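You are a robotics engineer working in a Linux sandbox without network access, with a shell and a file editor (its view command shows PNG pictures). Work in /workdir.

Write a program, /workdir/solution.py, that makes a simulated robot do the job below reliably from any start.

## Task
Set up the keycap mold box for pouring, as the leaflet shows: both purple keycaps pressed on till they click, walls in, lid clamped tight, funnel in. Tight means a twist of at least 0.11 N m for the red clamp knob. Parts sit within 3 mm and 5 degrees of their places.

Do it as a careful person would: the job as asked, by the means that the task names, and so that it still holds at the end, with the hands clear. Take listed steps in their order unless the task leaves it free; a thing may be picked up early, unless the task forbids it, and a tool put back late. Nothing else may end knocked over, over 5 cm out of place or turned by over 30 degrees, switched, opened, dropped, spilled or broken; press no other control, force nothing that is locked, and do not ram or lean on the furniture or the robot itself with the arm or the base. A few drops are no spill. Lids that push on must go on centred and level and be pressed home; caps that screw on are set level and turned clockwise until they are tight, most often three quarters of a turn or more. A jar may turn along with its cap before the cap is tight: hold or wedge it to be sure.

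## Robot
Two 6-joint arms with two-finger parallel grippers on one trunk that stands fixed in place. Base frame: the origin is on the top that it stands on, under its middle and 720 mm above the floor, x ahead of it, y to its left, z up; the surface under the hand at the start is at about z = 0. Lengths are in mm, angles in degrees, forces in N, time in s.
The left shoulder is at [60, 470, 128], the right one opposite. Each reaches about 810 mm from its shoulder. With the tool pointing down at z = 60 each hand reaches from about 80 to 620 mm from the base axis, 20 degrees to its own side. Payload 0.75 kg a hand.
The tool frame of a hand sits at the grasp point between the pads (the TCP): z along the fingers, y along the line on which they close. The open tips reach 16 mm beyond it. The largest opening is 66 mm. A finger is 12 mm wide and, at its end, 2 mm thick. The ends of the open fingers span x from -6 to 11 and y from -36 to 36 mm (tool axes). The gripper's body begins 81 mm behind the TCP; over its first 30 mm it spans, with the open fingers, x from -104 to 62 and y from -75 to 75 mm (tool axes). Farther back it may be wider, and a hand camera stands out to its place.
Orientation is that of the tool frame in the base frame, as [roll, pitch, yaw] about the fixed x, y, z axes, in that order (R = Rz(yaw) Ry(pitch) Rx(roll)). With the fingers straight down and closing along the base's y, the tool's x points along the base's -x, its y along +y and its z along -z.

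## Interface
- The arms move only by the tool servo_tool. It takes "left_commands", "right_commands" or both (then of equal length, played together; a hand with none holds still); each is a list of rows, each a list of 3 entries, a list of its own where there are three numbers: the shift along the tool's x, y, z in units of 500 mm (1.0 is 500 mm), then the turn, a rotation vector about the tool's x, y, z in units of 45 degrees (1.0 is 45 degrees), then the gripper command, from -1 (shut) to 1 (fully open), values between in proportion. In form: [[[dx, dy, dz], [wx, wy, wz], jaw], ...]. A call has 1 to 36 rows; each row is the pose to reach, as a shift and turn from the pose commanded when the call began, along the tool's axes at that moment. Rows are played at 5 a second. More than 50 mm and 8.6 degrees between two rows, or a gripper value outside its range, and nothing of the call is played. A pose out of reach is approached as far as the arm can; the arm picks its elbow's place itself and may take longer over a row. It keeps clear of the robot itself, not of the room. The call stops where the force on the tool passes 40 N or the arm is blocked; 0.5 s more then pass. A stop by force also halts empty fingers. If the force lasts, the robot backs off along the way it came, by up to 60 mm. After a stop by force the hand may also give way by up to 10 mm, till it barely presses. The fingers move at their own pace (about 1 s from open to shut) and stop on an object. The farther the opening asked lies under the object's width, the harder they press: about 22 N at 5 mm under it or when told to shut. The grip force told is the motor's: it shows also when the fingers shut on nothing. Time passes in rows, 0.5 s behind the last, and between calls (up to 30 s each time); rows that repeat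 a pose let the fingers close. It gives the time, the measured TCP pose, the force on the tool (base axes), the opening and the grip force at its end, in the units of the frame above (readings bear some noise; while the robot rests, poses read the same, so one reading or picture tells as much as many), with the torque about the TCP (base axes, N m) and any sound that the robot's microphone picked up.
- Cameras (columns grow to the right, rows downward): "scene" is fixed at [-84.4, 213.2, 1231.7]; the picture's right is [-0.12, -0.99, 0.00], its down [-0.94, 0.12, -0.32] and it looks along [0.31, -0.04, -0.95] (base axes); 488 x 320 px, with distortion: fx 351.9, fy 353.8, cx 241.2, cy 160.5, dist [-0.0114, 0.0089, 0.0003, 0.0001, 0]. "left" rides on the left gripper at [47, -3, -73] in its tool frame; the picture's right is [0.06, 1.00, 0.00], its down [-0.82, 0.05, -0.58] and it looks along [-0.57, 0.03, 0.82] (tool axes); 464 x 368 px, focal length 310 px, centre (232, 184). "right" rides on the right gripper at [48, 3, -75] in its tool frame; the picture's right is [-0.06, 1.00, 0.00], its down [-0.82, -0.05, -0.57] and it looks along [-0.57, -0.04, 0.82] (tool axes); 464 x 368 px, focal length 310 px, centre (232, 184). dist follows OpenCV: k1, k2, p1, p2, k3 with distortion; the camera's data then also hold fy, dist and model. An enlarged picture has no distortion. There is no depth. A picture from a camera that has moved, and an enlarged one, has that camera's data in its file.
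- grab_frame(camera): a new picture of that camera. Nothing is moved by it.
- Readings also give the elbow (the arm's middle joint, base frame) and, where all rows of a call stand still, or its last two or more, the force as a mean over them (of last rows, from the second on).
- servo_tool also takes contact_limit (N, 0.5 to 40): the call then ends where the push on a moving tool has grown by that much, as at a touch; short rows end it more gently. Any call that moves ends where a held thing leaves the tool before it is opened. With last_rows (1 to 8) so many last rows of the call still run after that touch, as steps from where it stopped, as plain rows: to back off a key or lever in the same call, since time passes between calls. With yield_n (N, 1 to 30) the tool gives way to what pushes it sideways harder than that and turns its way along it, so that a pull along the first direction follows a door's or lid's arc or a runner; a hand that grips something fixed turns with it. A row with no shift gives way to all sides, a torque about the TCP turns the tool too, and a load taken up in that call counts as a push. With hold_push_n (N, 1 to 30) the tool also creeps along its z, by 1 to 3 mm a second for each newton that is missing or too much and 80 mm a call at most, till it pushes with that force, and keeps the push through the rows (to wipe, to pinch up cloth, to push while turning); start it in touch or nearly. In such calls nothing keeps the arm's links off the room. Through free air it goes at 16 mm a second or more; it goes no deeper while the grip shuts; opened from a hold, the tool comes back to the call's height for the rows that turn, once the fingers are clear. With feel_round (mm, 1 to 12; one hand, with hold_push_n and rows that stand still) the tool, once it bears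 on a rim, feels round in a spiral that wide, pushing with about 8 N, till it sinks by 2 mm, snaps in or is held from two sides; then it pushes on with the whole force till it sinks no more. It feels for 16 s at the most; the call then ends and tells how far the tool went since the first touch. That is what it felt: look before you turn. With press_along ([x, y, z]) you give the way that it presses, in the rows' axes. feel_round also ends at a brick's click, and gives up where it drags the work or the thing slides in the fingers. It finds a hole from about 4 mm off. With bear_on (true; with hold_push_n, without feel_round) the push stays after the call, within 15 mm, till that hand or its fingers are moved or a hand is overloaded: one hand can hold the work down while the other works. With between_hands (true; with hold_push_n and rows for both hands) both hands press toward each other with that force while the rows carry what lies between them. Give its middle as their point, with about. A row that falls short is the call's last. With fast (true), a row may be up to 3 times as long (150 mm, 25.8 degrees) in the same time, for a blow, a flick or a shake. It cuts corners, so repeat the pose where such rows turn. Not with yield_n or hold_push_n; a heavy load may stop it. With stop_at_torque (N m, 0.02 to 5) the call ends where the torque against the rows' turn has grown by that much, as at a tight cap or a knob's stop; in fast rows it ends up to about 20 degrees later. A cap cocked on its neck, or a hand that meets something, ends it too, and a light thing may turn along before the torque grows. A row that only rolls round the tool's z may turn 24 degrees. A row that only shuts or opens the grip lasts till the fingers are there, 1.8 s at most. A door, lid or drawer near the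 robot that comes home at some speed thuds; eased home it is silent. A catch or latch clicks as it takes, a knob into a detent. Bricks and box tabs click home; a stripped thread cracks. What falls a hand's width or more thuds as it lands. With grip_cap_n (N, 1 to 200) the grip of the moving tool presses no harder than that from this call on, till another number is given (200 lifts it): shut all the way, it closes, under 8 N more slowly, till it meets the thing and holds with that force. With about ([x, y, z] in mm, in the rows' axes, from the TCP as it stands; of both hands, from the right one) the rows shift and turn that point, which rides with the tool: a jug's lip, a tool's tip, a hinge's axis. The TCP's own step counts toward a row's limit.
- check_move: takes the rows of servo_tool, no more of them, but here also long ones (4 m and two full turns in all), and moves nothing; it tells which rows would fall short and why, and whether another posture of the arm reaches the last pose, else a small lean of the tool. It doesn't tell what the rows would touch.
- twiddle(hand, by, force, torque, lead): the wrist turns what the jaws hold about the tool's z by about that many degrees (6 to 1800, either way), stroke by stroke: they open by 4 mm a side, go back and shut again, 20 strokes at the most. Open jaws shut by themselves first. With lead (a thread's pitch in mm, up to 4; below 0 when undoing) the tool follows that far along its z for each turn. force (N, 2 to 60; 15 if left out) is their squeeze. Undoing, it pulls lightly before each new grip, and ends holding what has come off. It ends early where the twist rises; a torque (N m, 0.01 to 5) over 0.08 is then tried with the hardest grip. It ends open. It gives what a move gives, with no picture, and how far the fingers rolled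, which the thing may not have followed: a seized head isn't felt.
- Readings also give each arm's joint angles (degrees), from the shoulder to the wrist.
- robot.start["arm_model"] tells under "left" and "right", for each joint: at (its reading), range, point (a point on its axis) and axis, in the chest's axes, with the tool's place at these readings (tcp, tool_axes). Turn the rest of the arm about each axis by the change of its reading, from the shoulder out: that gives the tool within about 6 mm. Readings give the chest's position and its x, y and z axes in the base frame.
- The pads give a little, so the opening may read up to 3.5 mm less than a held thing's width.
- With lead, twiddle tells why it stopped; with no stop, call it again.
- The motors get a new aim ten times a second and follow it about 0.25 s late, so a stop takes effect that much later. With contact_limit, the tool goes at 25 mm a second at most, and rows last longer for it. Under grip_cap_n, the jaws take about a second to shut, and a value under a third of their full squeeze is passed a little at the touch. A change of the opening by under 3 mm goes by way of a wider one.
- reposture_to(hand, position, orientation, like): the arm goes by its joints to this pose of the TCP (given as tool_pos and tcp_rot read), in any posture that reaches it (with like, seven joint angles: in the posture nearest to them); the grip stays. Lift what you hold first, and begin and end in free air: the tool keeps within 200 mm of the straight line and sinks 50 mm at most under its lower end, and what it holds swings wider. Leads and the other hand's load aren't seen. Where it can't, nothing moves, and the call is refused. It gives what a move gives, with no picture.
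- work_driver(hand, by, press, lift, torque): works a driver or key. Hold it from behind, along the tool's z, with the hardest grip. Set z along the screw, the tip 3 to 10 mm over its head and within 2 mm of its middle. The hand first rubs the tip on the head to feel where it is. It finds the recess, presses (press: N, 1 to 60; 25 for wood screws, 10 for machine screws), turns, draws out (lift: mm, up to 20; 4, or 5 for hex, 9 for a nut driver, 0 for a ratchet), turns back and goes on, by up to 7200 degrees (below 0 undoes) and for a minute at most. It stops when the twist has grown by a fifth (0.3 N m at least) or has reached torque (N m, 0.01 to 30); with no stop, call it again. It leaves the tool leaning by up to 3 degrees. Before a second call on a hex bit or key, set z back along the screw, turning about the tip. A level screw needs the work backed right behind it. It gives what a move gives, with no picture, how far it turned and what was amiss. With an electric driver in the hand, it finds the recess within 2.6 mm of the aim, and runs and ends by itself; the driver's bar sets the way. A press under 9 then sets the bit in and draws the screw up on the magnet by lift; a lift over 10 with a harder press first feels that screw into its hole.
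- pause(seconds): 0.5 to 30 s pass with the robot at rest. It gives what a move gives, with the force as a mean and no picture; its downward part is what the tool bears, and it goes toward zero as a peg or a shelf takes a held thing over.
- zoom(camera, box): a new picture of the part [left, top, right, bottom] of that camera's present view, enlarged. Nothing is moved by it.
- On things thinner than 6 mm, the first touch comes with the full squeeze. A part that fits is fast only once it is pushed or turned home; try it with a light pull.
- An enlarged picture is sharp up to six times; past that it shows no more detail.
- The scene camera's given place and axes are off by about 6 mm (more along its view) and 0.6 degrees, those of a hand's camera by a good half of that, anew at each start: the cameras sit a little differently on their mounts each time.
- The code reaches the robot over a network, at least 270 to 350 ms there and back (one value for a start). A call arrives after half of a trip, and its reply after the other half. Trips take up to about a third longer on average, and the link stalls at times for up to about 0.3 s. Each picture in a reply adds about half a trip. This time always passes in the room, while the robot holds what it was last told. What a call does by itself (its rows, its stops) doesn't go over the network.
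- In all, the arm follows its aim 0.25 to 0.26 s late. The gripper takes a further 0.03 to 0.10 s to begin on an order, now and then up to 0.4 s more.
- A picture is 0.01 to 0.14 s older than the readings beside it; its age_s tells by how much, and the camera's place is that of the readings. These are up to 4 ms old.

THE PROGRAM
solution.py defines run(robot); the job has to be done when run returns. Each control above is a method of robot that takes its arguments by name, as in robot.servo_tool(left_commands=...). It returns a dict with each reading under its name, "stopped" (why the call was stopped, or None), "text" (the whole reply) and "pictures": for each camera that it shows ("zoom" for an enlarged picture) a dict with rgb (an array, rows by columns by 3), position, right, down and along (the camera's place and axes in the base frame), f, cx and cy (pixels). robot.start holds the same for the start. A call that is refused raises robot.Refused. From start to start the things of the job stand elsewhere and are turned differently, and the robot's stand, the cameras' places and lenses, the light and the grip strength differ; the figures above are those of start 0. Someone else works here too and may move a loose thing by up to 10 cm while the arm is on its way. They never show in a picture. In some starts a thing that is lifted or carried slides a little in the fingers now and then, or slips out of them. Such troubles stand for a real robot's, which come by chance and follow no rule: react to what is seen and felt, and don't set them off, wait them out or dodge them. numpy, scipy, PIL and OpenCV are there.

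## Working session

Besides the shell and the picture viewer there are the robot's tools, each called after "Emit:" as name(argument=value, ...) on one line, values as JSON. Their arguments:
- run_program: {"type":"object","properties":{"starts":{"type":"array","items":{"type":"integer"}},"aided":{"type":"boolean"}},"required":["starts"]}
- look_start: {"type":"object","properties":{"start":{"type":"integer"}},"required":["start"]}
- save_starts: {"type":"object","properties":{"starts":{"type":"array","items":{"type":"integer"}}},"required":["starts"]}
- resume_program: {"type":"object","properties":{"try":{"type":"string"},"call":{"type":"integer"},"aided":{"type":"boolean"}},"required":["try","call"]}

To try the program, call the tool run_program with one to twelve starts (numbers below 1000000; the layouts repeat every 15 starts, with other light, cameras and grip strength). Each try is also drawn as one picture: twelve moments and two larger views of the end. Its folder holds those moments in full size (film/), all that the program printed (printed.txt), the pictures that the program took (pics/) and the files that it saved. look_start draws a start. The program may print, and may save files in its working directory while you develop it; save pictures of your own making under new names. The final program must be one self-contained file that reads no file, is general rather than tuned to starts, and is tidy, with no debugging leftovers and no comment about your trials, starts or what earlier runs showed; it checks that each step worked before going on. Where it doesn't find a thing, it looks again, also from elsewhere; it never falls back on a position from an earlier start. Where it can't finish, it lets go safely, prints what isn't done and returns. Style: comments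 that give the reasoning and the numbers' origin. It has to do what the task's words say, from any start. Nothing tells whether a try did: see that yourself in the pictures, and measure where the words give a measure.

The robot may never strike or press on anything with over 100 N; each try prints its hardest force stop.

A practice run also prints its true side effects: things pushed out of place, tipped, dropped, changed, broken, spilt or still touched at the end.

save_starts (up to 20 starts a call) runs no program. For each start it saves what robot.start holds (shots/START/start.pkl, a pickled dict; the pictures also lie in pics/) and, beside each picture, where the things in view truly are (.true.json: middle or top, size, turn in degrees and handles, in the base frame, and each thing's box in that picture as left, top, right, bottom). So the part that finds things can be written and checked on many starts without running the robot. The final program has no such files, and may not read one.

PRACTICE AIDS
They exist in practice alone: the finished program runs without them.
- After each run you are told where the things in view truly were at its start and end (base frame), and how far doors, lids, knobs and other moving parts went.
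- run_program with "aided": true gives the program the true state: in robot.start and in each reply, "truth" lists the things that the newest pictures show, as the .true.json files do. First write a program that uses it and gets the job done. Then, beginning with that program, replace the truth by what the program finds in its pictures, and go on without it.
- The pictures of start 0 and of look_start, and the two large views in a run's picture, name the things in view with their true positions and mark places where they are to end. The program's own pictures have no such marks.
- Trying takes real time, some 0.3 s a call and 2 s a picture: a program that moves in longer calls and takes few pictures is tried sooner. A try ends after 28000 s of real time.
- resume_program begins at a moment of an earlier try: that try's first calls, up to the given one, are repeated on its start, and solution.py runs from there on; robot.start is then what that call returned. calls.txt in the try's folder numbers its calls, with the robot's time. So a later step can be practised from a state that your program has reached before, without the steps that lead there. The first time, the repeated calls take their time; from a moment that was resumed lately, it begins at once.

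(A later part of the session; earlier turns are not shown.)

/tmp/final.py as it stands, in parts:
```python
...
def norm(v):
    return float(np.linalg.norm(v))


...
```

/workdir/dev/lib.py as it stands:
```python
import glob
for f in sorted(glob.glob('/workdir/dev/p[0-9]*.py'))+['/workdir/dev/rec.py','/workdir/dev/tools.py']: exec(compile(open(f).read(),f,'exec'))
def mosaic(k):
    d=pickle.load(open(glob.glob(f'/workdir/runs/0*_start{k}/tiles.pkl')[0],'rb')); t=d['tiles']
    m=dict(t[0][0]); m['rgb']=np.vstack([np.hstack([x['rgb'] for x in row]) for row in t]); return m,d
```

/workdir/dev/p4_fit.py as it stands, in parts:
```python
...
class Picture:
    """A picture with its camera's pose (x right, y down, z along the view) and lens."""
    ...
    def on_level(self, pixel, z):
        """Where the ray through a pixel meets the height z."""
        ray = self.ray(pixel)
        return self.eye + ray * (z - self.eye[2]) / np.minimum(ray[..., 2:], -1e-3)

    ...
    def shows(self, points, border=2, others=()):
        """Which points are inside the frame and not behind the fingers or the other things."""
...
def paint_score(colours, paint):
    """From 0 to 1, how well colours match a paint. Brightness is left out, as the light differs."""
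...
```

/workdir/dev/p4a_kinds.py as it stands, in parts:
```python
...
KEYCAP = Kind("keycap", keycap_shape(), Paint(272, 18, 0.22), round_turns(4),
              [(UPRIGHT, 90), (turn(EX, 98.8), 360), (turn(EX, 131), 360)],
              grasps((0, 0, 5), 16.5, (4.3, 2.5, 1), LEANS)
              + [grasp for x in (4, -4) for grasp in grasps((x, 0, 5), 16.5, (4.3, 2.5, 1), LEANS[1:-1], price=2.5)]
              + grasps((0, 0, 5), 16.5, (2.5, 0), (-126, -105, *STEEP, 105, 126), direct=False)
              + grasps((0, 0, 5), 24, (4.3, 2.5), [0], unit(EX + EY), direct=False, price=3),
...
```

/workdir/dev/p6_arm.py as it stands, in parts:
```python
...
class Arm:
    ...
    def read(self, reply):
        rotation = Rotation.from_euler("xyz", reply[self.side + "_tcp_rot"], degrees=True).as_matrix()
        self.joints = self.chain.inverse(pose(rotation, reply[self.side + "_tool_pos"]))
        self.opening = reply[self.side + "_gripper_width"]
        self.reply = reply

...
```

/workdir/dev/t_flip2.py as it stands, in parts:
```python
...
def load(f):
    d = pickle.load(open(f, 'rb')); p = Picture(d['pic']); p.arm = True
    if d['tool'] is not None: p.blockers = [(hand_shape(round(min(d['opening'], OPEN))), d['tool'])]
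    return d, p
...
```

```bash
cd /workdir; cp solution.py dev/final_v2.txt; mkdir -p dev/bak9; cp dev/p*.py dev/bak9/; cat dev/psheet.py; ls runs/037_start5010/pics/*.png | wc -l;  ls runs/037_start5010/pics/*.png | xargs -n1 basename | tr '\n' ' '; echo; ls runs/037_start5015/pics/*.png | xargs -n1 basename | head -130| tr '\n' ' '; sed -n 60,75p runs/037_start5010/calls.txt | cut -c1-150
```

```text
import sys,glob,cv2,numpy as np,os
run,lo,hi=sys.argv[1],int(sys.argv[2]),int(sys.argv[3])
ims=[]
for f in sorted(glob.glob(f'/workdir/runs/{run}/pics/*.png'),key=lambda f:int(os.path.basename(f).split('_')[0])):
    n=int(os.path.basename(f).split('_')[0]); im=cv2.imread(f)
    if lo<=n<=hi and abs(im.shape[1]/im.shape[0]-464/368)<.05:
        im=cv2.resize(im,(371,294)); cv2.putText(im,os.path.basename(f),(4,20),0,.6,(0,0,255),2); ims.append(im)
ims=ims[:16]
while len(ims)%4: ims.append(0*ims[0])
cv2.imwrite('/workdir/pics/sheet.png',np.vstack([np.hstack(ims[i:i+4]) for i in range(0,len(ims),4)]))
184
000_left.png 000_right.png 000_scene.png 001_left.png 002_right.png 006_scene.png 007_zoom.png 008_zoom.png 009_zoom.png 010_zoom.png 011_zoom.png 012_zoom.png 017_right.png 020_right.png 022_zoom.png 025_zoom.png 028_zoom.png 031_zoom.png 034_right.png 036_zoom.png 041_left.png 044_left.png 046_zoom.png 050_zoom.png 053_zoom.png 056_zoom.png 059_zoom.png 062_left.png 064_left.png 069_zoom.png 081_zoom.png 088_scene.png 089_zoom.png 090_zoom.png 091_zoom.png 092_zoom.png 093_zoom.png 094_zoom.png 097_left.png 100_left.png 101_zoom.png 103_left.png 104_zoom.png 107_left.png 110_left.png 115_zoom.png 126_zoom.png 128_left.png 135_left.png 141_left.png 149_left.png 152_scene.png 153_zoom.png 154_zoom.png 155_zoom.png 156_zoom.png 157_zoom.png 158_zoom.png 160_left.png 163_left.png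 164_zoom.png 166_left.png 167_zoom.png 170_left.png 172_scene.png 173_zoom.png 174_zoom.png 175_zoom.png 176_zoom.png 177_zoom.png 178_zoom.png 180_left.png 183_left.png 184_zoom.png 186_left.png 187_zoom.png 189_left.png 193_scene.png 194_zoom.png 195_zoom.png 196_zoom.png 197_zoom.png 198_zoom.png 199_zoom.png 201_left.png 204_left.png 205_zoom.png 207_left.png 208_zoom.png 210_left.png 214_scene.png 215_zoom.png 216_zoom.png 217_zoom.png 218_zoom.png 219_zoom.png 220_zoom.png 222_left.png 225_left.png 226_zoom.png 228_left.png 229_zoom.png 231_left.png 234_scene.png 235_zoom.png 236_zoom.png 237_zoom.png 238_zoom.png 239_zoom.png 240_zoom.png 242_left.png 245_left.png 246_zoom.png 248_left.png 249_zoom.png 251_left.png 252_zoom.png 255_scene.png 256_zoom.png 257_zoom.png 258_zoom.png 259_zoom.png 260_zoom.png 261_zoom.png 263_left.png 266_left.png 267_zoom.png 269_left.png 270_zoom.png 272_left.png 273_zoom.png 276_scene.png 277_zoom.png 278_zoom.png 279_zoom.png 280_zoom.png 281_zoom.png 282_zoom.png 284_left.png 287_left.png 288_zoom.png 290_left.png 291_zoom.png 293_left.png 294_zoom.png 297_scene.png 298_zoom.png 299_zoom.png 300_zoom.png 301_zoom.png 302_zoom.png 303_zoom.png 305_left.png 307_left.png 308_zoom.png 311_left.png 312_zoom.png 314_left.png 317_scene.png 318_zoom.png 319_zoom.png 320_zoom.png 321_zoom.png 322_zoom.png 323_zoom.png 325_left.png 327_left.png 328_zoom.png 331_left.png 332_zoom.png 334_left.png 337_scene.png 338_zoom.png 339_zoom.png 340_zoom.png 341_zoom.png 342_zoom.png 343_zoom.png 345_left.png 347_left.png 348_zoom.png 351_left.png 352_zoom.png 354_left.png 
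000_left.png 000_right.png 000_scene.png 001_left.png 002_right.png 006_scene.png 007_zoom.png 008_zoom.png 009_zoom.png 010_zoom.png 011_zoom.png 012_zoom.png 017_zoom.png 019_zoom.png 022_zoom.png 025_zoom.png 027_zoom.png 030_zoom.png 033_right.png 035_zoom.png 042_left.png 045_left.png 047_zoom.png 050_zoom.png 053_zoom.png 056_zoom.png 059_zoom.png 061_zoom.png 064_left.png 065_zoom.png 071_zoom.png 076_left.png 078_left.png 079_zoom.png 084_zoom.png 104_zoom.png 107_left.png 113_left.png 121_left.png 124_scene.png 125_zoom.png 126_zoom.png 127_zoom.png 128_zoom.png 129_zoom.png 130_zoom.png 132_left.png 134_left.png 137_left.png 139_left.png 141_left.png 146_right.png 150_left.png 153_right.png 156_right.png 159_scene.png 160_zoom.png 161_zoom.png 162_zoom.png 163_zoom.png 164_zoom.png 165_zoom.png 167_left.png 169_left.png 171_left.png 173_left.png 176_left.png 180_right.png 184_left.png 187_right.png 191_left.png 193_left.png 195_left.png 199_right.png 204_left.png 206_left.png 209_right.png 211_right.png 215_left.png 218_right.png 221_scene.png 222_zoom.png 223_zoom.png 224_zoom.png 225_zoom.png 226_zoom.png 227_zoom.png 229_left.png 231_left.png 233_left.png 235_left.png 237_left.png 242_right.png 245_left.png 248_right.png 252_left.png 254_left.png 256_left.png 260_right.png 265_left.png 267_left.png 270_right.png 272_right.png 275_left.png 279_right.png 282_scene.png 283_zoom.png 284_zoom.png 285_zoom.png 286_zoom.png 287_zoom.png 288_zoom.png 290_left.png 292_left.png 294_left.png 296_left.png 298_left.png 303_right.png 306_left.png 309_right.png 312_left.png 315_left.png 317_left.png 321_right.png 325_left.png 327_left.png 331_right.png 333_right.png 336_left.png 339_right.png 60 149.7 s servo_tool
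61 150.0 s zoom
62 158.1 s servo_tool
63 160.0 s servo_tool
64 162.1 s servo_tool
65 168.5 s servo_tool
66 168.8 s grab_frame
67 169.3 s zoom
68 169.9 s zoom
69 170.5 s zoom
70 171.0 s zoom
71 171.5 s zoom
72 172.1 s zoom
73 178.9 s servo_tool
74 179.3 s grab_frame
75 210.7 s servo_toolxargs: basename: terminated by signal 13
```

View /workdir/runs/037_start5015/film.png

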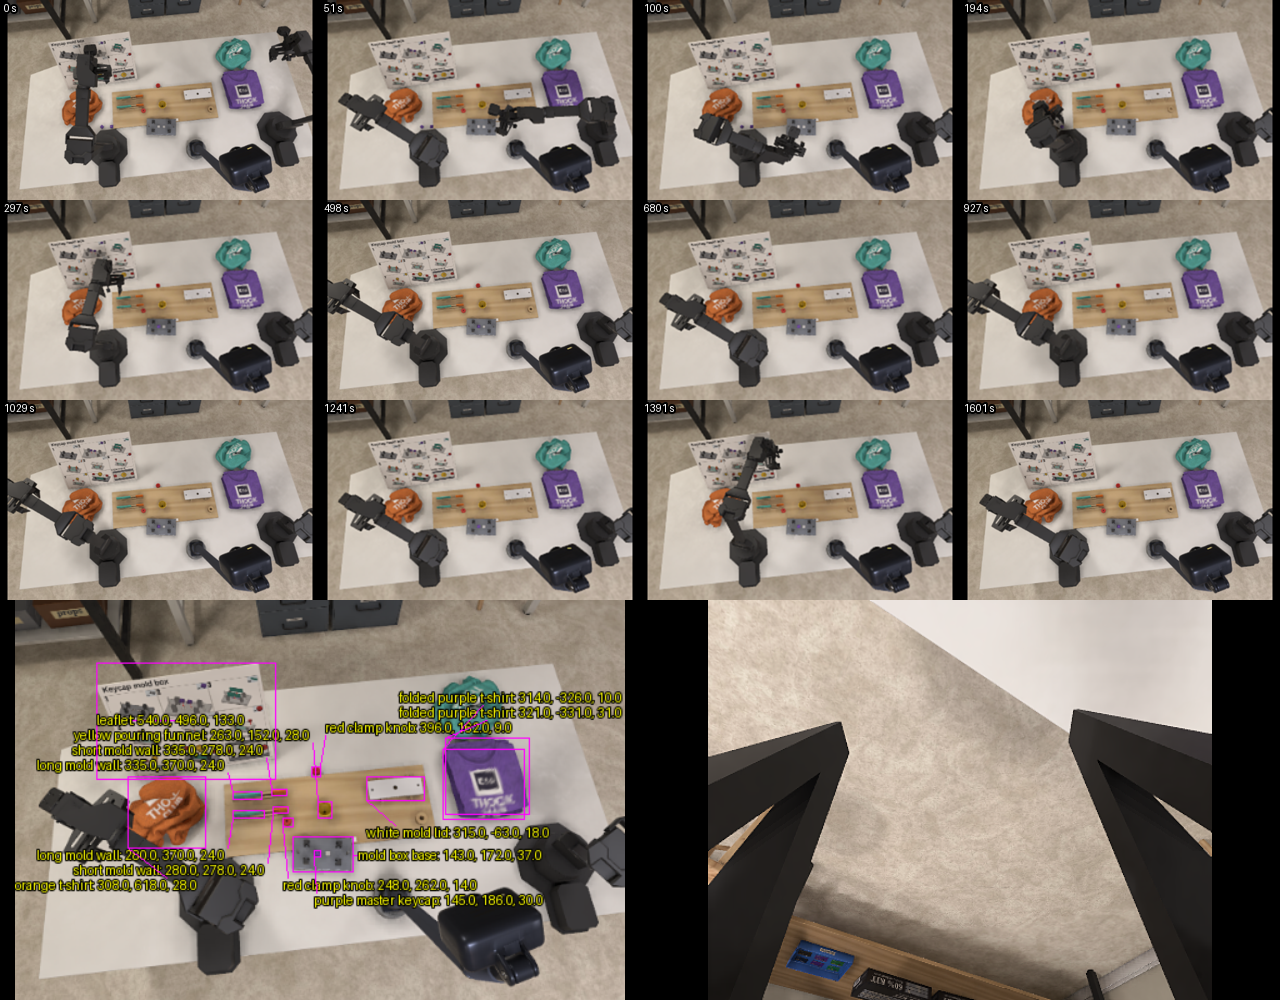

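```bash
cd /workdir; python3 dev/psheet.py 037_start5015 64 146; cp pics/sheet.png pics/sheet_a.png; python3 dev/psheet.py 037_start5010 62 126; cp pics/sheet.png pics/sheet_b.png; ls runs/037_start5015/film
```

```text
00_0s.png
01_51s.png
02_100s.png
03_194s.png
04_297s.png
05_498s.png
06_680s.png
07_927s.png
08_1029s.png
09_1241s.png
10_1391s.png
11_1601s.png
```

View /workdir/pics/sheet_a.png

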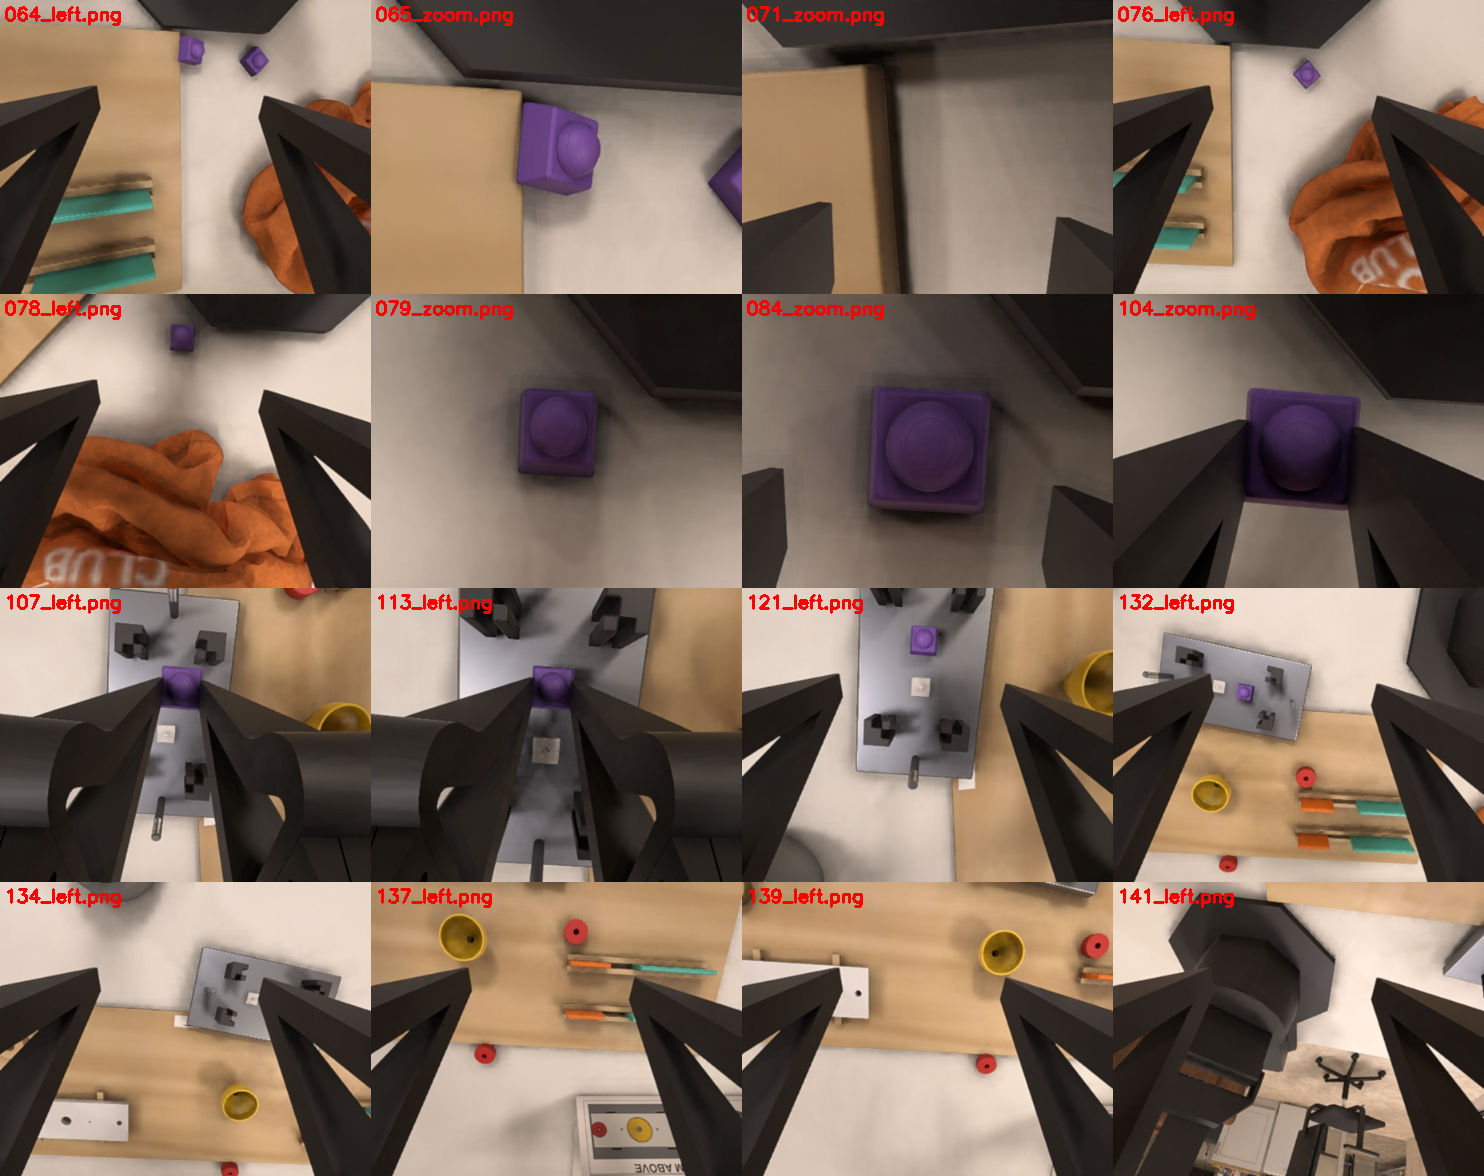

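View /workdir/pics/sheet_b.png

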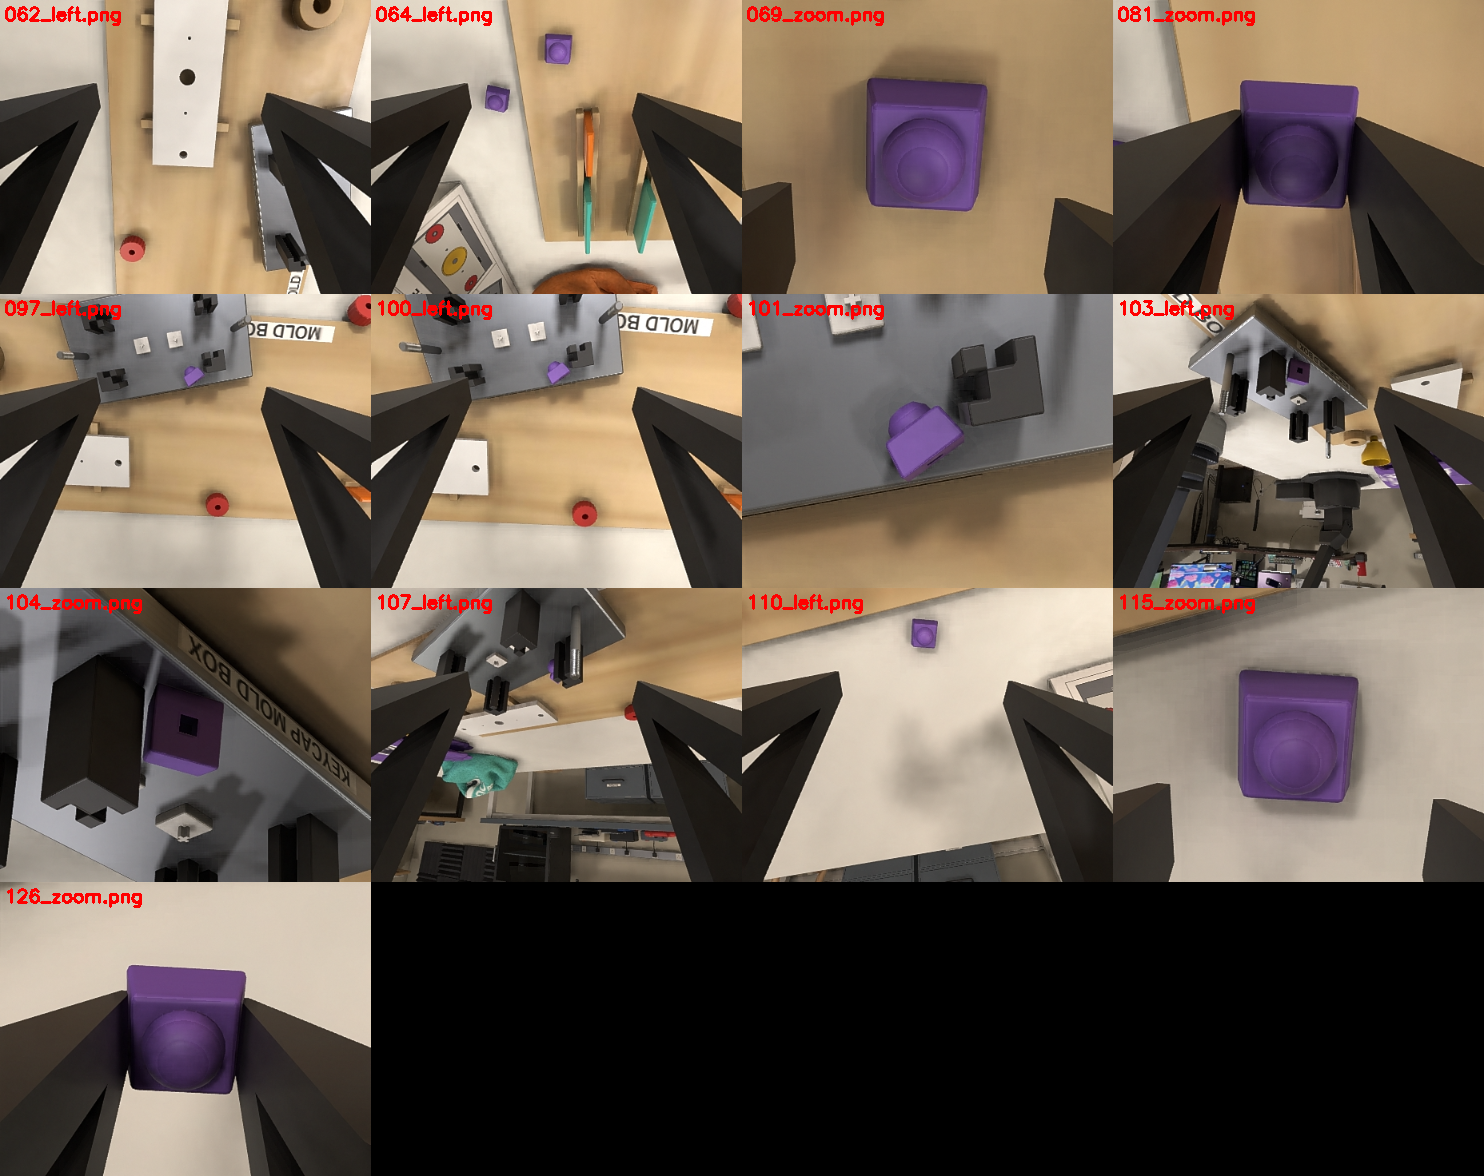

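```bash
cd /workdir/dev; cat p8_job.py; cat st.py; cat mock.py | head -120
```

```text
# ======================================================================================
# Planning how a part gets to its place
# ======================================================================================

Plan = collections.namedtuple("Plan", "cost arm grasp pick opening")
RELEASE = 6.0       # how much wider than a part the fingers open to let go of it
KNOB_OPENING = 43.0     # 9 mm a side, as the mold may shift by 5 mm when a knob is let go
# Ways to get the fingers round a part, for ever tighter spots: the room on each side of the part, how far
# the fingertips may stop short by coming to rest on something, their least gap to others, and the cost.
SQUEEZES = [(7.5, 1, 1.2, 0), (4.5, 1, 1.2, 1.5), (2.8, 1, 1.2, 4), (2.8, 0, -0.5, 8), (3.5, 3.8, 0, 10)]


def above(T, low):
    """T raised so far that `low`, the height of its load's lowest point, clears everything."""
    return shift(z=max(CLEAR_HEIGHT - low, 25)) @ T


def drawn_back(T):
    """The tool drawn back along its fingers till their tips clear everything."""
    return T @ shift(z=-np.clip((CLEAR_HEIGHT + TIP_Z - T[2, 3]) / max(-T[2, 2], 0.6), 50, 110))


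def strain(arm, poses, least=0):
    """What it costs an arm to take these poses: nothing with joints to spare, no end out of reach."""
    room = np.inf
    for T in poses:
        room = min(room, arm.room(T))
        if room < least:
            return np.inf
    # The robot keeps a leaning hand's body up to 190 mm from the axis of the arm's own foot.
    cramped = tilt(poses[0]) < 150 and norm((apply(poses[0], -111 * EZ) - arm.chain.shoulder)[:2]) < 200
    return max(12 - room, 0) / 6 + abs(arm.solve(poses[0])[5]) / 300 + 20 * cramped


def points_down(T):
    """Whether the fingers are at most 56 degrees from straight down, with the jaws about level."""
    return T[2, 2] < -0.56 and abs(T[2, 1]) < 0.55


class Planner(Bench):
    def __init__(self, robot):
        super().__init__(robot)
        self.failed = []        # the poses of empty hands at which taking a part went wrong
        self.ways = None        # the detours of the part in work; they take minutes to find

    def setbacks(self, T):
        """How often it went wrong at this spot with the camera on this side. Something may hide the part from there."""
        return sum(T[:3, 0] @ F[:3, 0] > 0.3 and norm(apply(inv(F), T[:3, 3])[:2]) < 30 for F in self.failed)

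    def pick_options(self, arm, thing, grasp, without):
        """The cheapest way for an arm to take a thing in one grasp: cost, tool pose, opening."""
        options = []
        for T in filter(points_down, (thing.pose @ twin @ grasp.pose for twin in thing.kind.twins)):
            cost = strain(arm, [T, drawn_back(T), shift(z=60) @ T]) + abs(T[2, 1]) * 6
            if cost < np.inf:
                options.append((cost + np.abs(arm.solve(T) - arm.joints)[3:].max() / 200 + 6 * self.setbacks(T), T))
        best = np.inf, None, None
        sunk = np.clip(-self.height(thing), 0, 5) if options else 0
        options.sort(key=lambda option: option[0])
        for (cost, T), (spare, give, gap, price) in itertools.product(options, SQUEEZES):
            cost, opening, P = cost + price, min(grasp.width + 2 * spare, OPEN), shift(z=sunk + give) @ T
            if cost < best[0] and all(self.clearance(P @ shift(z=-back), opening, without) > gap
                                      for back in (0, 8, 30, 80)):
                cost += max(6 - self.clearance(shift(z=4) @ P, opening, without), 0) / 2
                if cost < best[0]:
                    best = cost, T, opening
        return best

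    def place_options(self, arm, kind, held, width, target, without=None, lenient=0.0):
        """The cheapest way to bring a held part (its pose in the tool's frame) to a target: cost, twin.

        A part is never held just as planned, so once it is held the margins are cut by `lenient` mm.
        """
        best = np.inf, None
        opening, low = min(width + RELEASE, OPEN), apply(target, kind.shape.corners)[:, 2].min()
        for twin in kind.twins:
            T = target @ twin @ inv(held)
            path = [T, above(T, low), shift(z=kind.entry + 25) @ T, drawn_back(T)]
            cost = strain(arm, path, -5 if lenient else 0) + abs(T[2, 1]) * 6 if points_down(T) else np.inf
            if (cost < best[0] and self.clearance(T, width, without) > 1.2 - lenient
                    and all(self.clearance(P, opening, without) > -0.5 - lenient for P in path)):
                cost += max(4 - self.clearance(shift(z=3) @ T, opening, without), 0) / 2
                if cost < best[0]:
                    best = cost, twin
        return best

    def stations(self, thing):
        """Poses in which a part may be set down: on free spots near it, near the mold and between the arms."""
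        kind = thing.kind
        # The spots lie on the board and on the table in front of it and behind it.
        points = apply(self.board.pose, list(itertools.product(range(-260, 261, 20), range(-180, 181, 20), [0])))
        points = points[points[:, 0] > 110]
        inside = self.inside_board(points)
        points[:, 2] = BOARD_TOP * (inside > 0)
        gaps = [other.shape.gaps(apply(inv(other.pose), points + 9 * EZ))
                for other in self.things(thing) if other is not self.board]
        on_racks = self.board.shape.gaps(apply(inv(self.board.pose), points + 9 * EZ)) < 1
        gaps.append(np.linalg.norm(points[:, None] - points[on_racks], axis=2).min(1, initial=200) + 10)
        room = np.min(gaps + [np.abs(inside) + 25], axis=0) - kind.radius
        free = points[room > min(35, room.max() - 10)]
        spots = [free[np.linalg.norm(free - near, axis=1).argmin()]
                 for near in (thing.middle, self.mold.middle, (280, 0, 0))]
        for arm in self.arms:       # each arm needs one within easy reach, even if it is tight
            if np.linalg.norm(spots - arm.chain.shoulder, axis=1).min() > 560:
                far = np.linalg.norm(points - arm.chain.shoulder, axis=1) > 560
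                spots.append(points[np.argmax(room - 1000 * far)])
        # The hand tilts through only 90 degrees near the table, but a part let go aslant falls the rest of the way.
        slants = {KEYCAP: [24], KNOB: [30, 106], FUNNEL: [100]}.get(kind, [])
        rests = kind.rests + [Rest(turn(EX, degrees), 360) for degrees in slants]
        return [Thing(kind.shape, kind.resting(attitude, spot), kind)
                for spot in np.unique(spots, axis=0) for rest in rests for attitude in kind.attitudes(rest, 30)]

    def holds(self, kind):
        return list(itertools.product(self.arms, sorted(kind.grasps, key=lambda grasp: grasp.cost)))

    def finishing_cost(self, arm, grasp, thing, place):
        if not grasp.direct:
            return np.inf
        return self.place_options(arm, thing.kind, inv(grasp.pose), grasp.width, self.mold.pose @ place, thing)[0]

    def detours(self, thing, place):
        """Ways by stations, worked out back from the place.

        Gives the stations, what it costs to go on from each, and what it costs to go on from each hold.
        """
        if self.ways is None:
            stations, holds = self.stations(thing), self.holds(thing.kind)
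            links = np.array([[self.pick_options(arm, station, grasp, thing)[0] + grasp.cost for arm, grasp in holds]
                              for station in stations])
            onward = np.array([self.finishing_cost(arm, grasp, thing, place) for arm, grasp in holds])
            for _ in range(4):
                leaving = (links + onward).min(1) + 10
                onward = np.minimum(onward, (links + leaving[:, None]).min(0))
            self.ways = stations, leaving, onward
        return self.ways

    def plan(self, thing, place, present=None):
        """How to take a part so that it gets to its place at the least cost, or None. A change of arms costs extra."""
        holds = self.holds(thing.kind)

        def cheapest(onward):
            best = Plan(np.inf, None, None, None, None)
            for index, (arm, grasp) in enumerate(holds):
                cost = grasp.cost + 2.5 * (present not in (None, arm))
                if cost < best.cost and (cost := cost + onward(index)) < best.cost:
                    taking, T, opening = self.pick_options(arm, thing, grasp, thing)
                    if cost + taking < best.cost:
                        best = Plan(cost + taking, arm, grasp, T, opening)
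            return best if best.arm else None

        return (cheapest(lambda index: self.finishing_cost(*holds[index], thing, place))
                or cheapest(self.detours(thing, place)[2].__getitem__))

    def station_for(self, arm, place):
        """Where to set down the held part so that it gets on best; failing that, where it was taken."""
        load, best = arm.load, (np.inf, arm.source)
        stations, leaving, _ = self.detours(Thing(load.shape, arm.pose @ load.pose, load.kind), place)
        for cost, station in sorted(zip(np.minimum(leaving, 100), stations), key=lambda way: way[0]):
            if cost < best[0]:
                putting, twin = self.place_options(arm, load.kind, load.pose, arm.grasp.width, station.pose, lenient=3)
                if cost + putting < best[0]:
                    best = cost + putting, station.pose @ twin
        return best[1]

    def roll_range(self, arm, T):
        """The widest range of the wrist's roll, in steps of 5 degrees, that keeps the hand at a knob clear."""
        def clear(roll):
            P = arm.rolled(T, roll)
            return all(arm.room(Q) > 0 and self.clearance(Q, KNOB_OPENING, self.mold) > 4 for Q in (P, drawn_back(P)))

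        runs = [list(rolls) for free, rolls in itertools.groupby(range(-160, 161, 5), clear) if free]
        return max(runs, key=len, default=[])
exec(open('/workdir/dev/lib.py').read())
def state_job(run,n,layout):
    S=pickle.load(open(f'/workdir/shots/{layout}/start.pkl','rb'))
    class R: start=S
    J=Job(R); d=pickle.load(open(glob.glob(f'/workdir/runs/{run}/state{n}.pkl')[0],'rb'))
    K={k.name:k for k in KINDS}
    for a,s in zip(J.arms,d['arms']): a.offsets,a.mount,a.joints=s['offsets'],s['mount'],s['joints']
    J.leaflet=Thing(leaflet_shape(),d['leaflet']); J.board=Thing(board_shape(),d['board']); J.mold=Thing(base_shape(),d['mold'])
    J.loose=[Thing(K[n].shape,T,K[n],s) for n,T,s in d['loose']]
    for n,p in d['fitted']: J.mold.shape.add(K[n].shape,p); J.fitted.append((K[n],p))
    return J
"""Offline smoke test: python3 mock.py LAYOUT [drop=kindname:rest]. Crude kinematics and pictures, no physics."""
import sys,os
exec(open('/workdir/dev/lib.py').read())
COL={'keycap':(110,60,160),'long wall':(40,160,130),'short wall':(235,110,25),'lid':(240,240,240),'knob':(190,40,40),'funnel':(220,170,30)}
def render(cam,f,cx,cy,w,h,items):
    P=Picture(dict(rgb=np.zeros((h,w,3),np.uint8),f=f,cx=cx,cy=cy),cam)
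    rays=P.ray(np.dstack(np.meshgrid(np.arange(w),np.arange(h)))).astype(np.float32)
    depth=np.full((h,w),1e9,np.float32); im=np.full((h,w,3),190,np.float32); L=unit([.45,.25,.85])
    for shape,T,col in items:
        eye=apply(inv(T),P.eye)
        for j,(pl,hull) in enumerate(zip(shape.solids,shape.hulls)):
            px=P.project(apply(T,hull)); lo=np.clip(px.min(0)-1,0,(w,h)).astype(int); hi=np.clip(px.max(0)+2,0,(w,h)).astype(int)
            if (hi<=lo).any(): continue
            c=np.s_[lo[1]:hi[1],lo[0]:hi[0]]; rate=rays[c]@(pl[:,:3]@T[:3,:3].T).T.astype(np.float32); room=(pl[:,3]+(.2 if shape is LID.shape else .9 if len(pl)==6 and j==0 and len(shape.solids)>15 else 0)-pl[:,:3]@eye).astype(np.float32)
            t=room/np.where(abs(rate)<1e-9,1e-9,rate); en=np.where(rate<0,t,-1e9); k=en.argmax(2); en=en.max(2); m=(en>0)&(en<np.where(rate>=0,t,1e9).min(2))&(en<depth[c])
            depth[c][m]=en[m]; im[c][m]=np.array(col(j) if callable(col) else col)*(0.65+0.35*(pl[:,:3]@T[:3,:3].T@L)[k[m]])[:,None]
        for pl,rr in [(shape.outline(eye)[0],0)]:
            if shape is LEAF or shape in (LID.shape,KNOB.shape,FUNNEL.shape):
                q=apply(T,pl); px=np.round(P.project(q)).astype(int); ok=np.all((px>=0)&(px<(w,h)),1); px,q=px[ok],q[ok]
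                ok=np.linalg.norm(q-P.eye,axis=1)<depth[px[:,1],px[:,0]]+3
                for p in px[ok]: im[max(p[1]-1,0):p[1]+1,max(p[0]-1,0):p[0]+1]*=0.75
    return dict(rgb=np.clip(im,0,255).astype(np.uint8),f=f,cx=cx,cy=cy,position=cam[:3,3],right=cam[:3,0],down=cam[:3,1],along=cam[:3,2])
class Mock:
    class Refused(Exception): pass
    def __init__(s,k,drop=None):
        global LEAF
        s.W=W=truth_job(k); LEAF=W.leaflet.shape; s.start=dict(W.robot.start); s.A={a.side:a for a in W.arms}; s.drop=drop; s.turned=0; s.n=0
        for a in W.arms: a.find_mount(Picture(s.start['pictures'][a.side])); a.cmd=a.chain.forward(a.aim); a.held=None; a.opening=66.
        s.S=s.start['pictures']['scene']
    def items(s):
        W=s.W; it=[(W.board.shape,W.board.pose,(200,170,130)),(LEAF,W.leaflet.pose,(250,250,250)),(W.mold.shape,W.mold.pose,lambda j:(110,115,125) if j==0 else (200,200,200) if j in(1,11) else (25,25,25))]
        return it+[(t.shape,t.pose,COL[t.kind.name]) for t in W.loose]+[(hand_shape(round(a.opening)),a.pose,(30,30,30)) for a in W.arms]
    def shot(s,camera,box=None):
        d=s.start['pictures'][camera]; h,w=d['rgb'].shape[:2]; f,cx,cy=d['f'],d['cx'],d['cy']
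        if box is not None: z=w/(box[2]-box[0]); f,cx,cy=f*z,(cx-box[0])*z,(cy-box[1])*z
        a=s.A.get(camera); out=render(given_camera(d) if a is None else a.pose@a.mount,f,cx,cy,w,h,s.items())
        if a: G=a.pose@a.given_mount; out.update(position=G[:3,3],right=G[:3,0],down=G[:3,1],along=G[:3,2])
        return out
    def grab_frame(s,camera): return dict(pictures={camera:s.shot(camera)})
    def zoom(s,camera,box): return dict(pictures={'zoom':s.shot(camera,box)})
    def servo_tool(s,left_commands=None,right_commands=None,**o):
        a=s.A['left' if left_commands else 'right']; rows=left_commands or right_commands; assert 1<=len(rows)<=36; C0=a.cmd; prev=np.eye(4); text=''; stop=None; W=s.W
        for d,w,j in rows:
            D=pose(Rotation.from_rotvec(np.radians(np.array(w)*45)).as_matrix(),np.array(d)*500); dd,da=apart(D,prev); pure=dd<1e-6 and abs(w[0])+abs(w[1])<1e-9
            assert dd<=50 and da<=(24 if pure else 8.6) and -1<=j<=1,(dd,da); prev=D; a.cmd=C0@D; q=a.chain.inverse(a.cmd); q5=a.joints[5]
            a.joints=np.clip(a.joints,q-a.lag(q,1),q-a.lag(q,-1)); want=33*(j+1)
            if a.held:
                t,H,wd=a.held; t.pose=a.pose@H; rel=apply(inv(W.mold.pose),t.middle); low=W.height(t)
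                for pl in t.kind.places:
                    if norm((rel-apply(pl,t.kind.middle))[:2])<4:
                        low=(rel-apply(pl,t.kind.middle))[2]-max(t.kind.seat-getattr(t,'turned',0)/360,0)
                        if t.kind is KEYCAP and low<-3 and not hasattr(t,'c'): t.c=1; text='snap'
                        if t.kind is KNOB and pure and want<wd:
                            t.turned=getattr(t,'turned',0)+q5-a.joints[5]
                            if t.turned>2160: a.joints[5]+=t.turned-2160; t.turned=2160; stop='torque' if o else None
                a.force=3+2*max(a.pose[2,3]-low-a.chain.forward(q-a.lag(q))[2,3]-1,0)*(low<0)
                if low<0: a.joints=a.chain.inverse(shift(z=-low)@a.pose); t.pose=a.pose@H
                if getattr(t,'turned',0)>0: t.pose=W.mold.pose@min(t.kind.places,key=lambda pl:norm(pl[:3,3]-rel))@shift(z=max(THREAD-t.turned/360,0))
                if want>wd: a.held=None
                elif s.drop and s.drop[0] in t.kind.name and t.middle[2]>100:
                    spot=W.stations(t)[0].middle; t.pose=t.kind.resting(turn(EZ,40)@t.kind.rests[int(s.drop[1])].attitude,np.r_[spot[:2],7*(W.inside_board(spot)>0)]); s.drop=None; a.held=None; stop='the held thing left the tool'
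            elif want<a.opening:
                for t in sorted(W.loose,key=lambda t:-t.kind.radius):
                    c=apply(inv(a.pose),t.corners); wd=np.ptp(c[:,1])+1
                    if norm(t.middle-apply(a.pose,(3,0,13)))<min(t.kind.radius,25) and abs(c[:,1].mean())<5 and want<wd<a.opening+2: a.held=t,shift(y=-(c[:,1].max()+c[:,1].min())/2)@inv(a.pose)@t.pose,wd
            a.opening=a.held[2]-1.3 if a.held else want
            if stop: a.cmd=a.chain.forward(a.joints+a.lag(a.joints)); break
        r=dict(stopped=stop,text=text,heard=text or None)
        for b in W.arms: r.update({b.side+'_tool_pos':b.pose[:3,3],b.side+'_tcp_rot':Rotation.from_matrix(b.pose[:3,:3]).as_euler('xyz',degrees=True),b.side+'_gripper_width':b.opening,b.side+'_grip_force':30,b.side+'_wrist_force':[0,0,getattr(b,'force',0) if b.held else 0],b.side+'_torque':[0,0,.3*bool(b.held and getattr(b.held[0],'turned',0)>=2160)]})
        return r
M=Mock(int(sys.argv[1]),sys.argv[2].split(':') if len(sys.argv)>2 else None)
d=f'/tmp/mock{sys.argv[1]}'; os.system(f'rm -rf {d}; mkdir {d}'); os.chdir(d)
import runpy; t0=time.time(); runpy.run_path('/workdir/solution.py')['run'](M); print('\ntime',round(time.time()-t0))
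for t in M.W.loose: print(t.kind.name,apply(inv(M.W.mold.pose),t.middle).round(1),end=' ')
```

```bash
cd /workdir/dev; cat > t_purple.py <<'EOF'
exec(open('/workdir/dev/lib.py').read())
import json
run = '/workdir/runs/037_start5015'
near = []
for f in sorted(glob.glob(run + '/pics/*.png'), key=lambda f: int(os.path.basename(f).split('_')[0])):
    n = int(os.path.basename(f).split('_')[0])
    if n < 66 or n > 300 or not os.path.exists(f[:-4] + '.json'): continue
    j = json.load(open(f[:-4] + '.json')); j['rgb'] = cv2.imread(f)[:, :, ::-1]
    try: p = Picture(j)
    except Exception as e: print(j.keys()); break
    m = (paint_score(p.smooth, KEYCAP.paint) > 0.5).astype(np.uint8)
    c, lab, box, cen = cv2.connectedComponentsWithStats(m)
    out = [(int(box[k][4]), p.on_level(cen[k], 8)[:2].round()) for k in range(1, c) if box[k][4] > 3 and norm(p.on_level(cen[k], 8)[:2] - (178, 450)) < 170]
    if out: print(os.path.basename(f), out)
    if p.shows([(150, 450, 0)], 40)[0]: near.append(os.path.basename(f))
print(near)
EOF
OMP_NUM_THREADS=1 python3 t_purple.py; grep -n "def trunk_shape" -A16 p3_models.py
```

```text
076_left.png [(605, array([182., 488.]))]
078_left.png [(807, array([190., 489.]))]
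079_zoom.png [(7763, array([190., 488.])), (9, array([195., 492.]))]
084_zoom.png [(18301, array([189., 492.]))]
104_zoom.png [(16073, array([191., 492.]))]
['124_scene.png', '126_zoom.png', '159_scene.png', '161_zoom.png', '204_left.png', '221_scene.png', '223_zoom.png', '265_left.png', '282_scene.png', '284_zoom.png']
125:def trunk_shape():
126-    """The robot's mast, which leans back, and the feet of its arms, in the base frame."""
127-    s = Shape()
128-    s.lathe([(55, 0), (55, 60)])
129-    s.lathe([(38, 60), (38, 110)])
130-    s.solid(np.array([apply(turn(EZ, a), (26, 0, 0)) + end
131-                      for a in range(0, 360, 45) for end in ((0, 0, 90), (-170, 0, 560))]))
132-    for y in (470, -470):
133-        s.lathe([(104, 0), (104, 19)], at=(60, y))
134-        s.lathe([(76, 19), (76, 190)], at=(60, y))
135-    return s
136-
137-
138-OPEN = 66.0
139-# A finger from its tip back: z, least and most x, and its inner and outer face beyond the jaws' gap.
140-FINGER = [(16, -1.8, 8.0, 0.0, 1.8), (-40, -22.4, 19.6, 5.7, 26.4),
141-          (-48, -26, 28.5, 5.4, 42), (-81, -32, 28.5, 5.4, 42)]
```

```bash
cd /workdir; python3 - <<'EOF'
import cv2, numpy as np
r='runs/037_start5015/'
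ims=[cv2.resize(cv2.imread(r+'pics/'+n),(488,350)) for n in ['204_left.png','126_zoom.png','161_zoom.png','223_zoom.png','284_zoom.png','176_left.png']]
for n in ['01_51s','04_297s','10_1391s']:
    im=cv2.imread(r+f'film/{n}.png'); h,w=im.shape[:2]; ims.append(cv2.resize(im[int(h*.4):,int(w*.1):int(w*.6)],(488,350),interpolation=cv2.INTER_CUBIC))
cv2.imwrite('pics/sheet.png',np.vstack([np.hstack(ims[i:i+3]) for i in range(0,9,3)]))
EOF
sed -n 52,66p runs/037_start5015/calls.txt
```

```text
52 137.8 s servo_tool
53 138.2 s zoom
54 140.1 s servo_tool
55 142.0 s servo_tool
56 174.2 s servo_tool
57 174.6 s grab_frame
58 178.8 s servo_tool
59 179.1 s grab_frame
60 180.0 s zoom
61 183.0 s servo_tool
62 184.7 s servo_tool
63 186.5 s servo_tool
64 186.9 s zoom
65 188.5 s servo_tool
66 189.7 s servo_tool
```

View /workdir/pics/sheet.png

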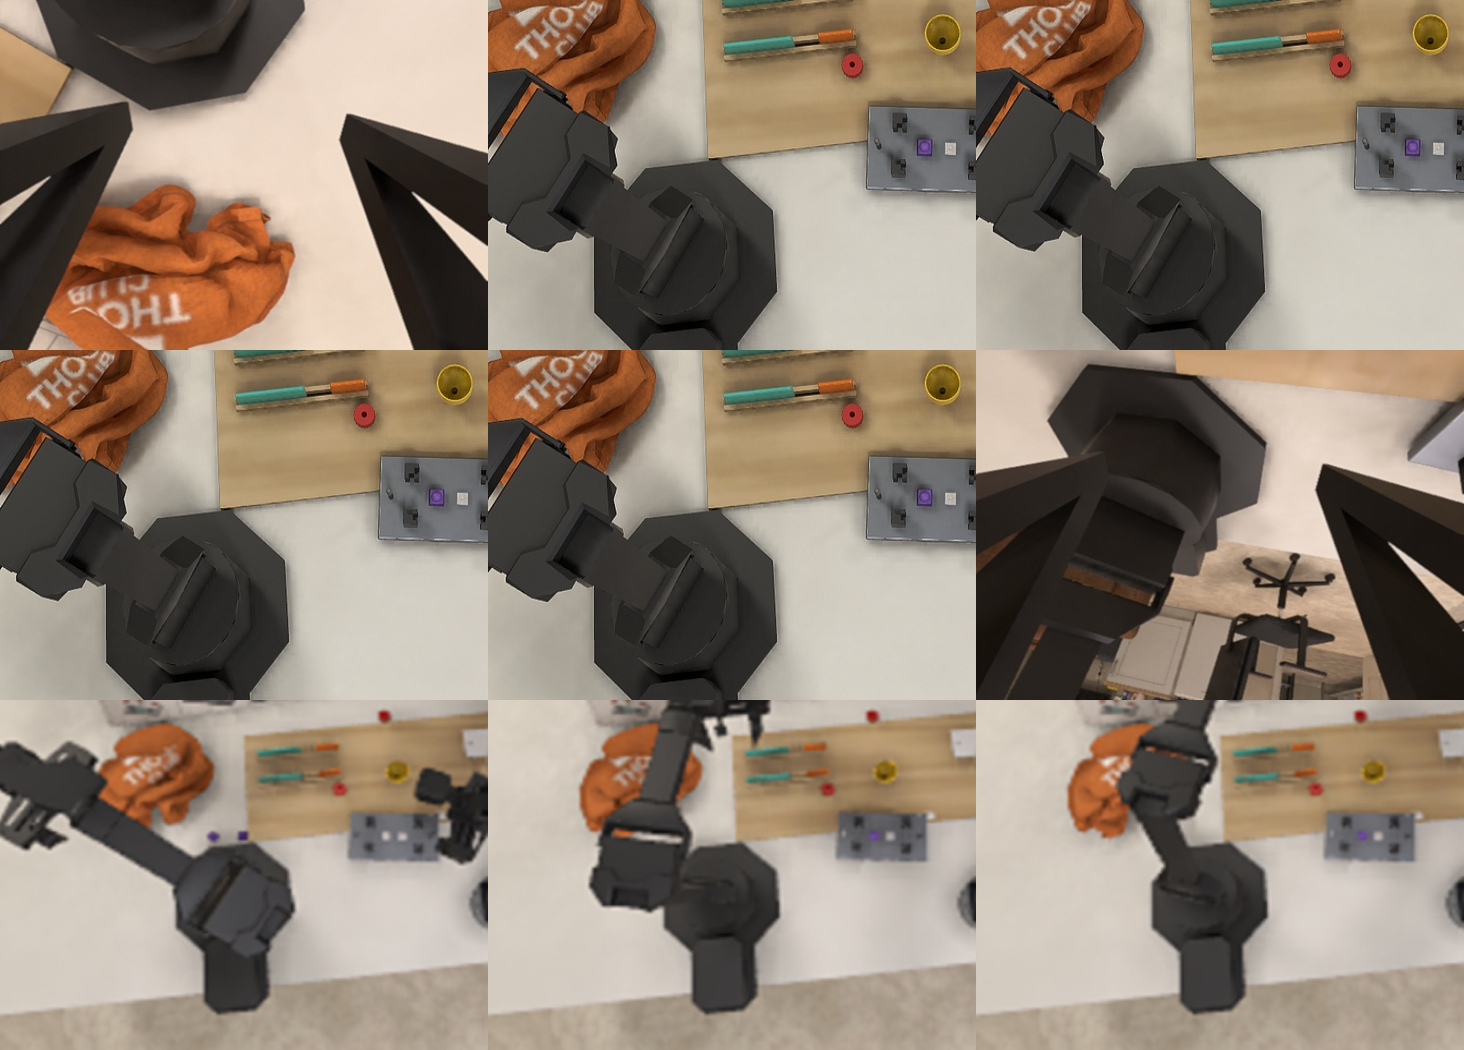

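```bash
cd /workdir/dev; grep -n "def truth_job" -A26 tools.py; grep -n "def keycap_shape" -A22 p3_models.py; cat exp11.py 2>/dev/null | head -50; ls exp*.py; cd ..; python3 dev/psheet.py 037_start5010 160 252
```

```text
51:def truth_job(k):
52-    """a Job for layout k with the true poses"""
53-    S=pickle.load(open(f'/workdir/shots/{k}/start.pkl','rb'))
54-    class R: start=S
55-    J=Job(R); tr={}
56-    for f in glob.glob(f'/workdir/shots/{k}/**/*.true.json',recursive=True):
57-        d=json.load(open(f)); d=d if isinstance(d,list) else [v for v in d.values() if isinstance(v,list)][0]
58-        for a in d: tr[(a['name'],tuple(a['centre']))]=a
59-    for a in tr.values():
60-        n=a['name']; c=a['centre']; 
61-        if 'leaflet' in n: J.leaflet=Thing(leaflet_shape(),shift(c[0],c[1],0)@turn(EZ,a['yaw']))
62-        elif 'board' in n: J.board=Thing(board_shape(),shift(c[0],c[1],0)@turn(EZ,a['yaw']))
63-        elif 'box base' in n: J.mold=Thing(base_shape(),shift(c[0],c[1],c[2]-33)@turn(EZ,a['yaw']))
64-        for kind in KINDS:
65-            if NAMES[kind.name] in n:
66-                att=turn(EZ,a['yaw'])@(turn(EX,63) if a['tilt']>50 else np.eye(4))
67-                J.loose.append(Thing(kind.shape,kind.resting(att,np.array([c[0],c[1],a['foot_top_z'][0] if a['tilt']<50 else 7*(c[2]>18)])),kind))
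68-    for a in tr.values():
69-        if 3<a.get('tilt',0)<50 and J.board is not None:
70-            for t in J.loose:
71-                if norm((t.middle-a['centre'])[:2])<3:
72-                    g=np.array([J.inside_board(t.middle+e)-J.inside_board(t.middle-e) for e in (EX,EY)]+[0]); R=turn(np.cross(g,EZ),a['tilt'])@turn(EZ,a['yaw'])
73-                    t.pose=shift(*(a['centre']-apply(R,t.kind.middle)))@R
74-    if J.board is None: w=[t for t in J.loose if t.kind is LONG_WALL]; m=np.mean([t.middle for t in w],0); J.board=Thing(board_shape(),shift(m[0]-32.5,m[1]-230,0)@turn(EZ,-90))
75-    return J
38:def keycap_shape():
39-    s = Shape(0.5)
40-    s.prism(rectangle(8.95, 8.95, 0), rectangle(7.65, 7.65, 8.4))
41-    s.ring(6.15, 8.4, (1, 0.3), (0, -1))
42-    slopes = np.radians([0, 22.5, 45, 67.5, 89])
43-    s.lathe(np.c_[6.15 * np.cos(slopes), 8.4 + 6.35 * np.sin(slopes)])
44-    return s
45-
46-
47-def wall_shape(length):
48-    """A wall is chamfered alike at its top and its foot, so it has no right way up."""
49-    s = Shape(2.0, least=20)
50-    s.prism(*(rectangle(length / 2 - inset, 2.5 - inset, z)
51-              for inset, z in ((1.2, 0), (0, 1.5), (0, WALL_HEIGHT - 1.5), (1.2, WALL_HEIGHT))))
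52-    return s
53-
54-
55-def lid_shape():
56-    s = Shape(1.0)
57-    s.box(79.4, 28.2, 0, LID_THICKNESS, bevel=0.3)
58-    for x, radius in ((STUD_X, 3.3), (-STUD_X, 3.3), (30, 1.4), (-30, 1.4), (0, 6.65)):
59-        s.ring(radius, LID_THICKNESS, (0, 1), (-1, 0), at=(x, 0))
60-    return s
def work(robot):
    J = Job(robot)
    try:
        J.persist(3, J.get_ready)
        print([(t.kind.name[:2], round(t.score, 2)) for t in J.loose].__len__(), 'seen', end='; ')
        J.install(KEYCAP, KEYCAP.places[0])
        # the second keycap is first taken by its corners
        every = KEYCAP.grasps
        diagonal = [g for g in every if g.width > 20]
        pick0 = J.pick
        def pick(thing, place):
            plan0 = J.plan
            def plan(thing, place, present=None):
                best = None
                for arm in J.arms:
                    for g in diagonal:
                        c, T, o = J.pick_options(arm, thing, g, thing)
                        c += g.cost + 2.5 * (present not in (None, arm))
                        if T is not None and (best is None or c < best.cost): best = Plan(c, arm, g, T, o)
                return best or plan0(thing, place, present)
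            if not 340 < robot.start['pictures']['scene']['position'][1] < 380: J.plan = plan; note("DIAGONAL")
            try: return pick0(thing, place)
            finally: J.plan = plan0; J.pick = pick0
        J.pick = pick
        J.install(KEYCAP, KEYCAP.places[1])
        print('keycaps ok')
    except Trouble as e:
        print("FAILED", e)
    J.persist(3, J.leave)
exp1.py
exp10.py
exp11.py
exp12.py
exp2.py
exp3.py
exp4.py
exp5.py
exp6.py
exp7.py
exp8.py
exp9.py
exp_common.py
```

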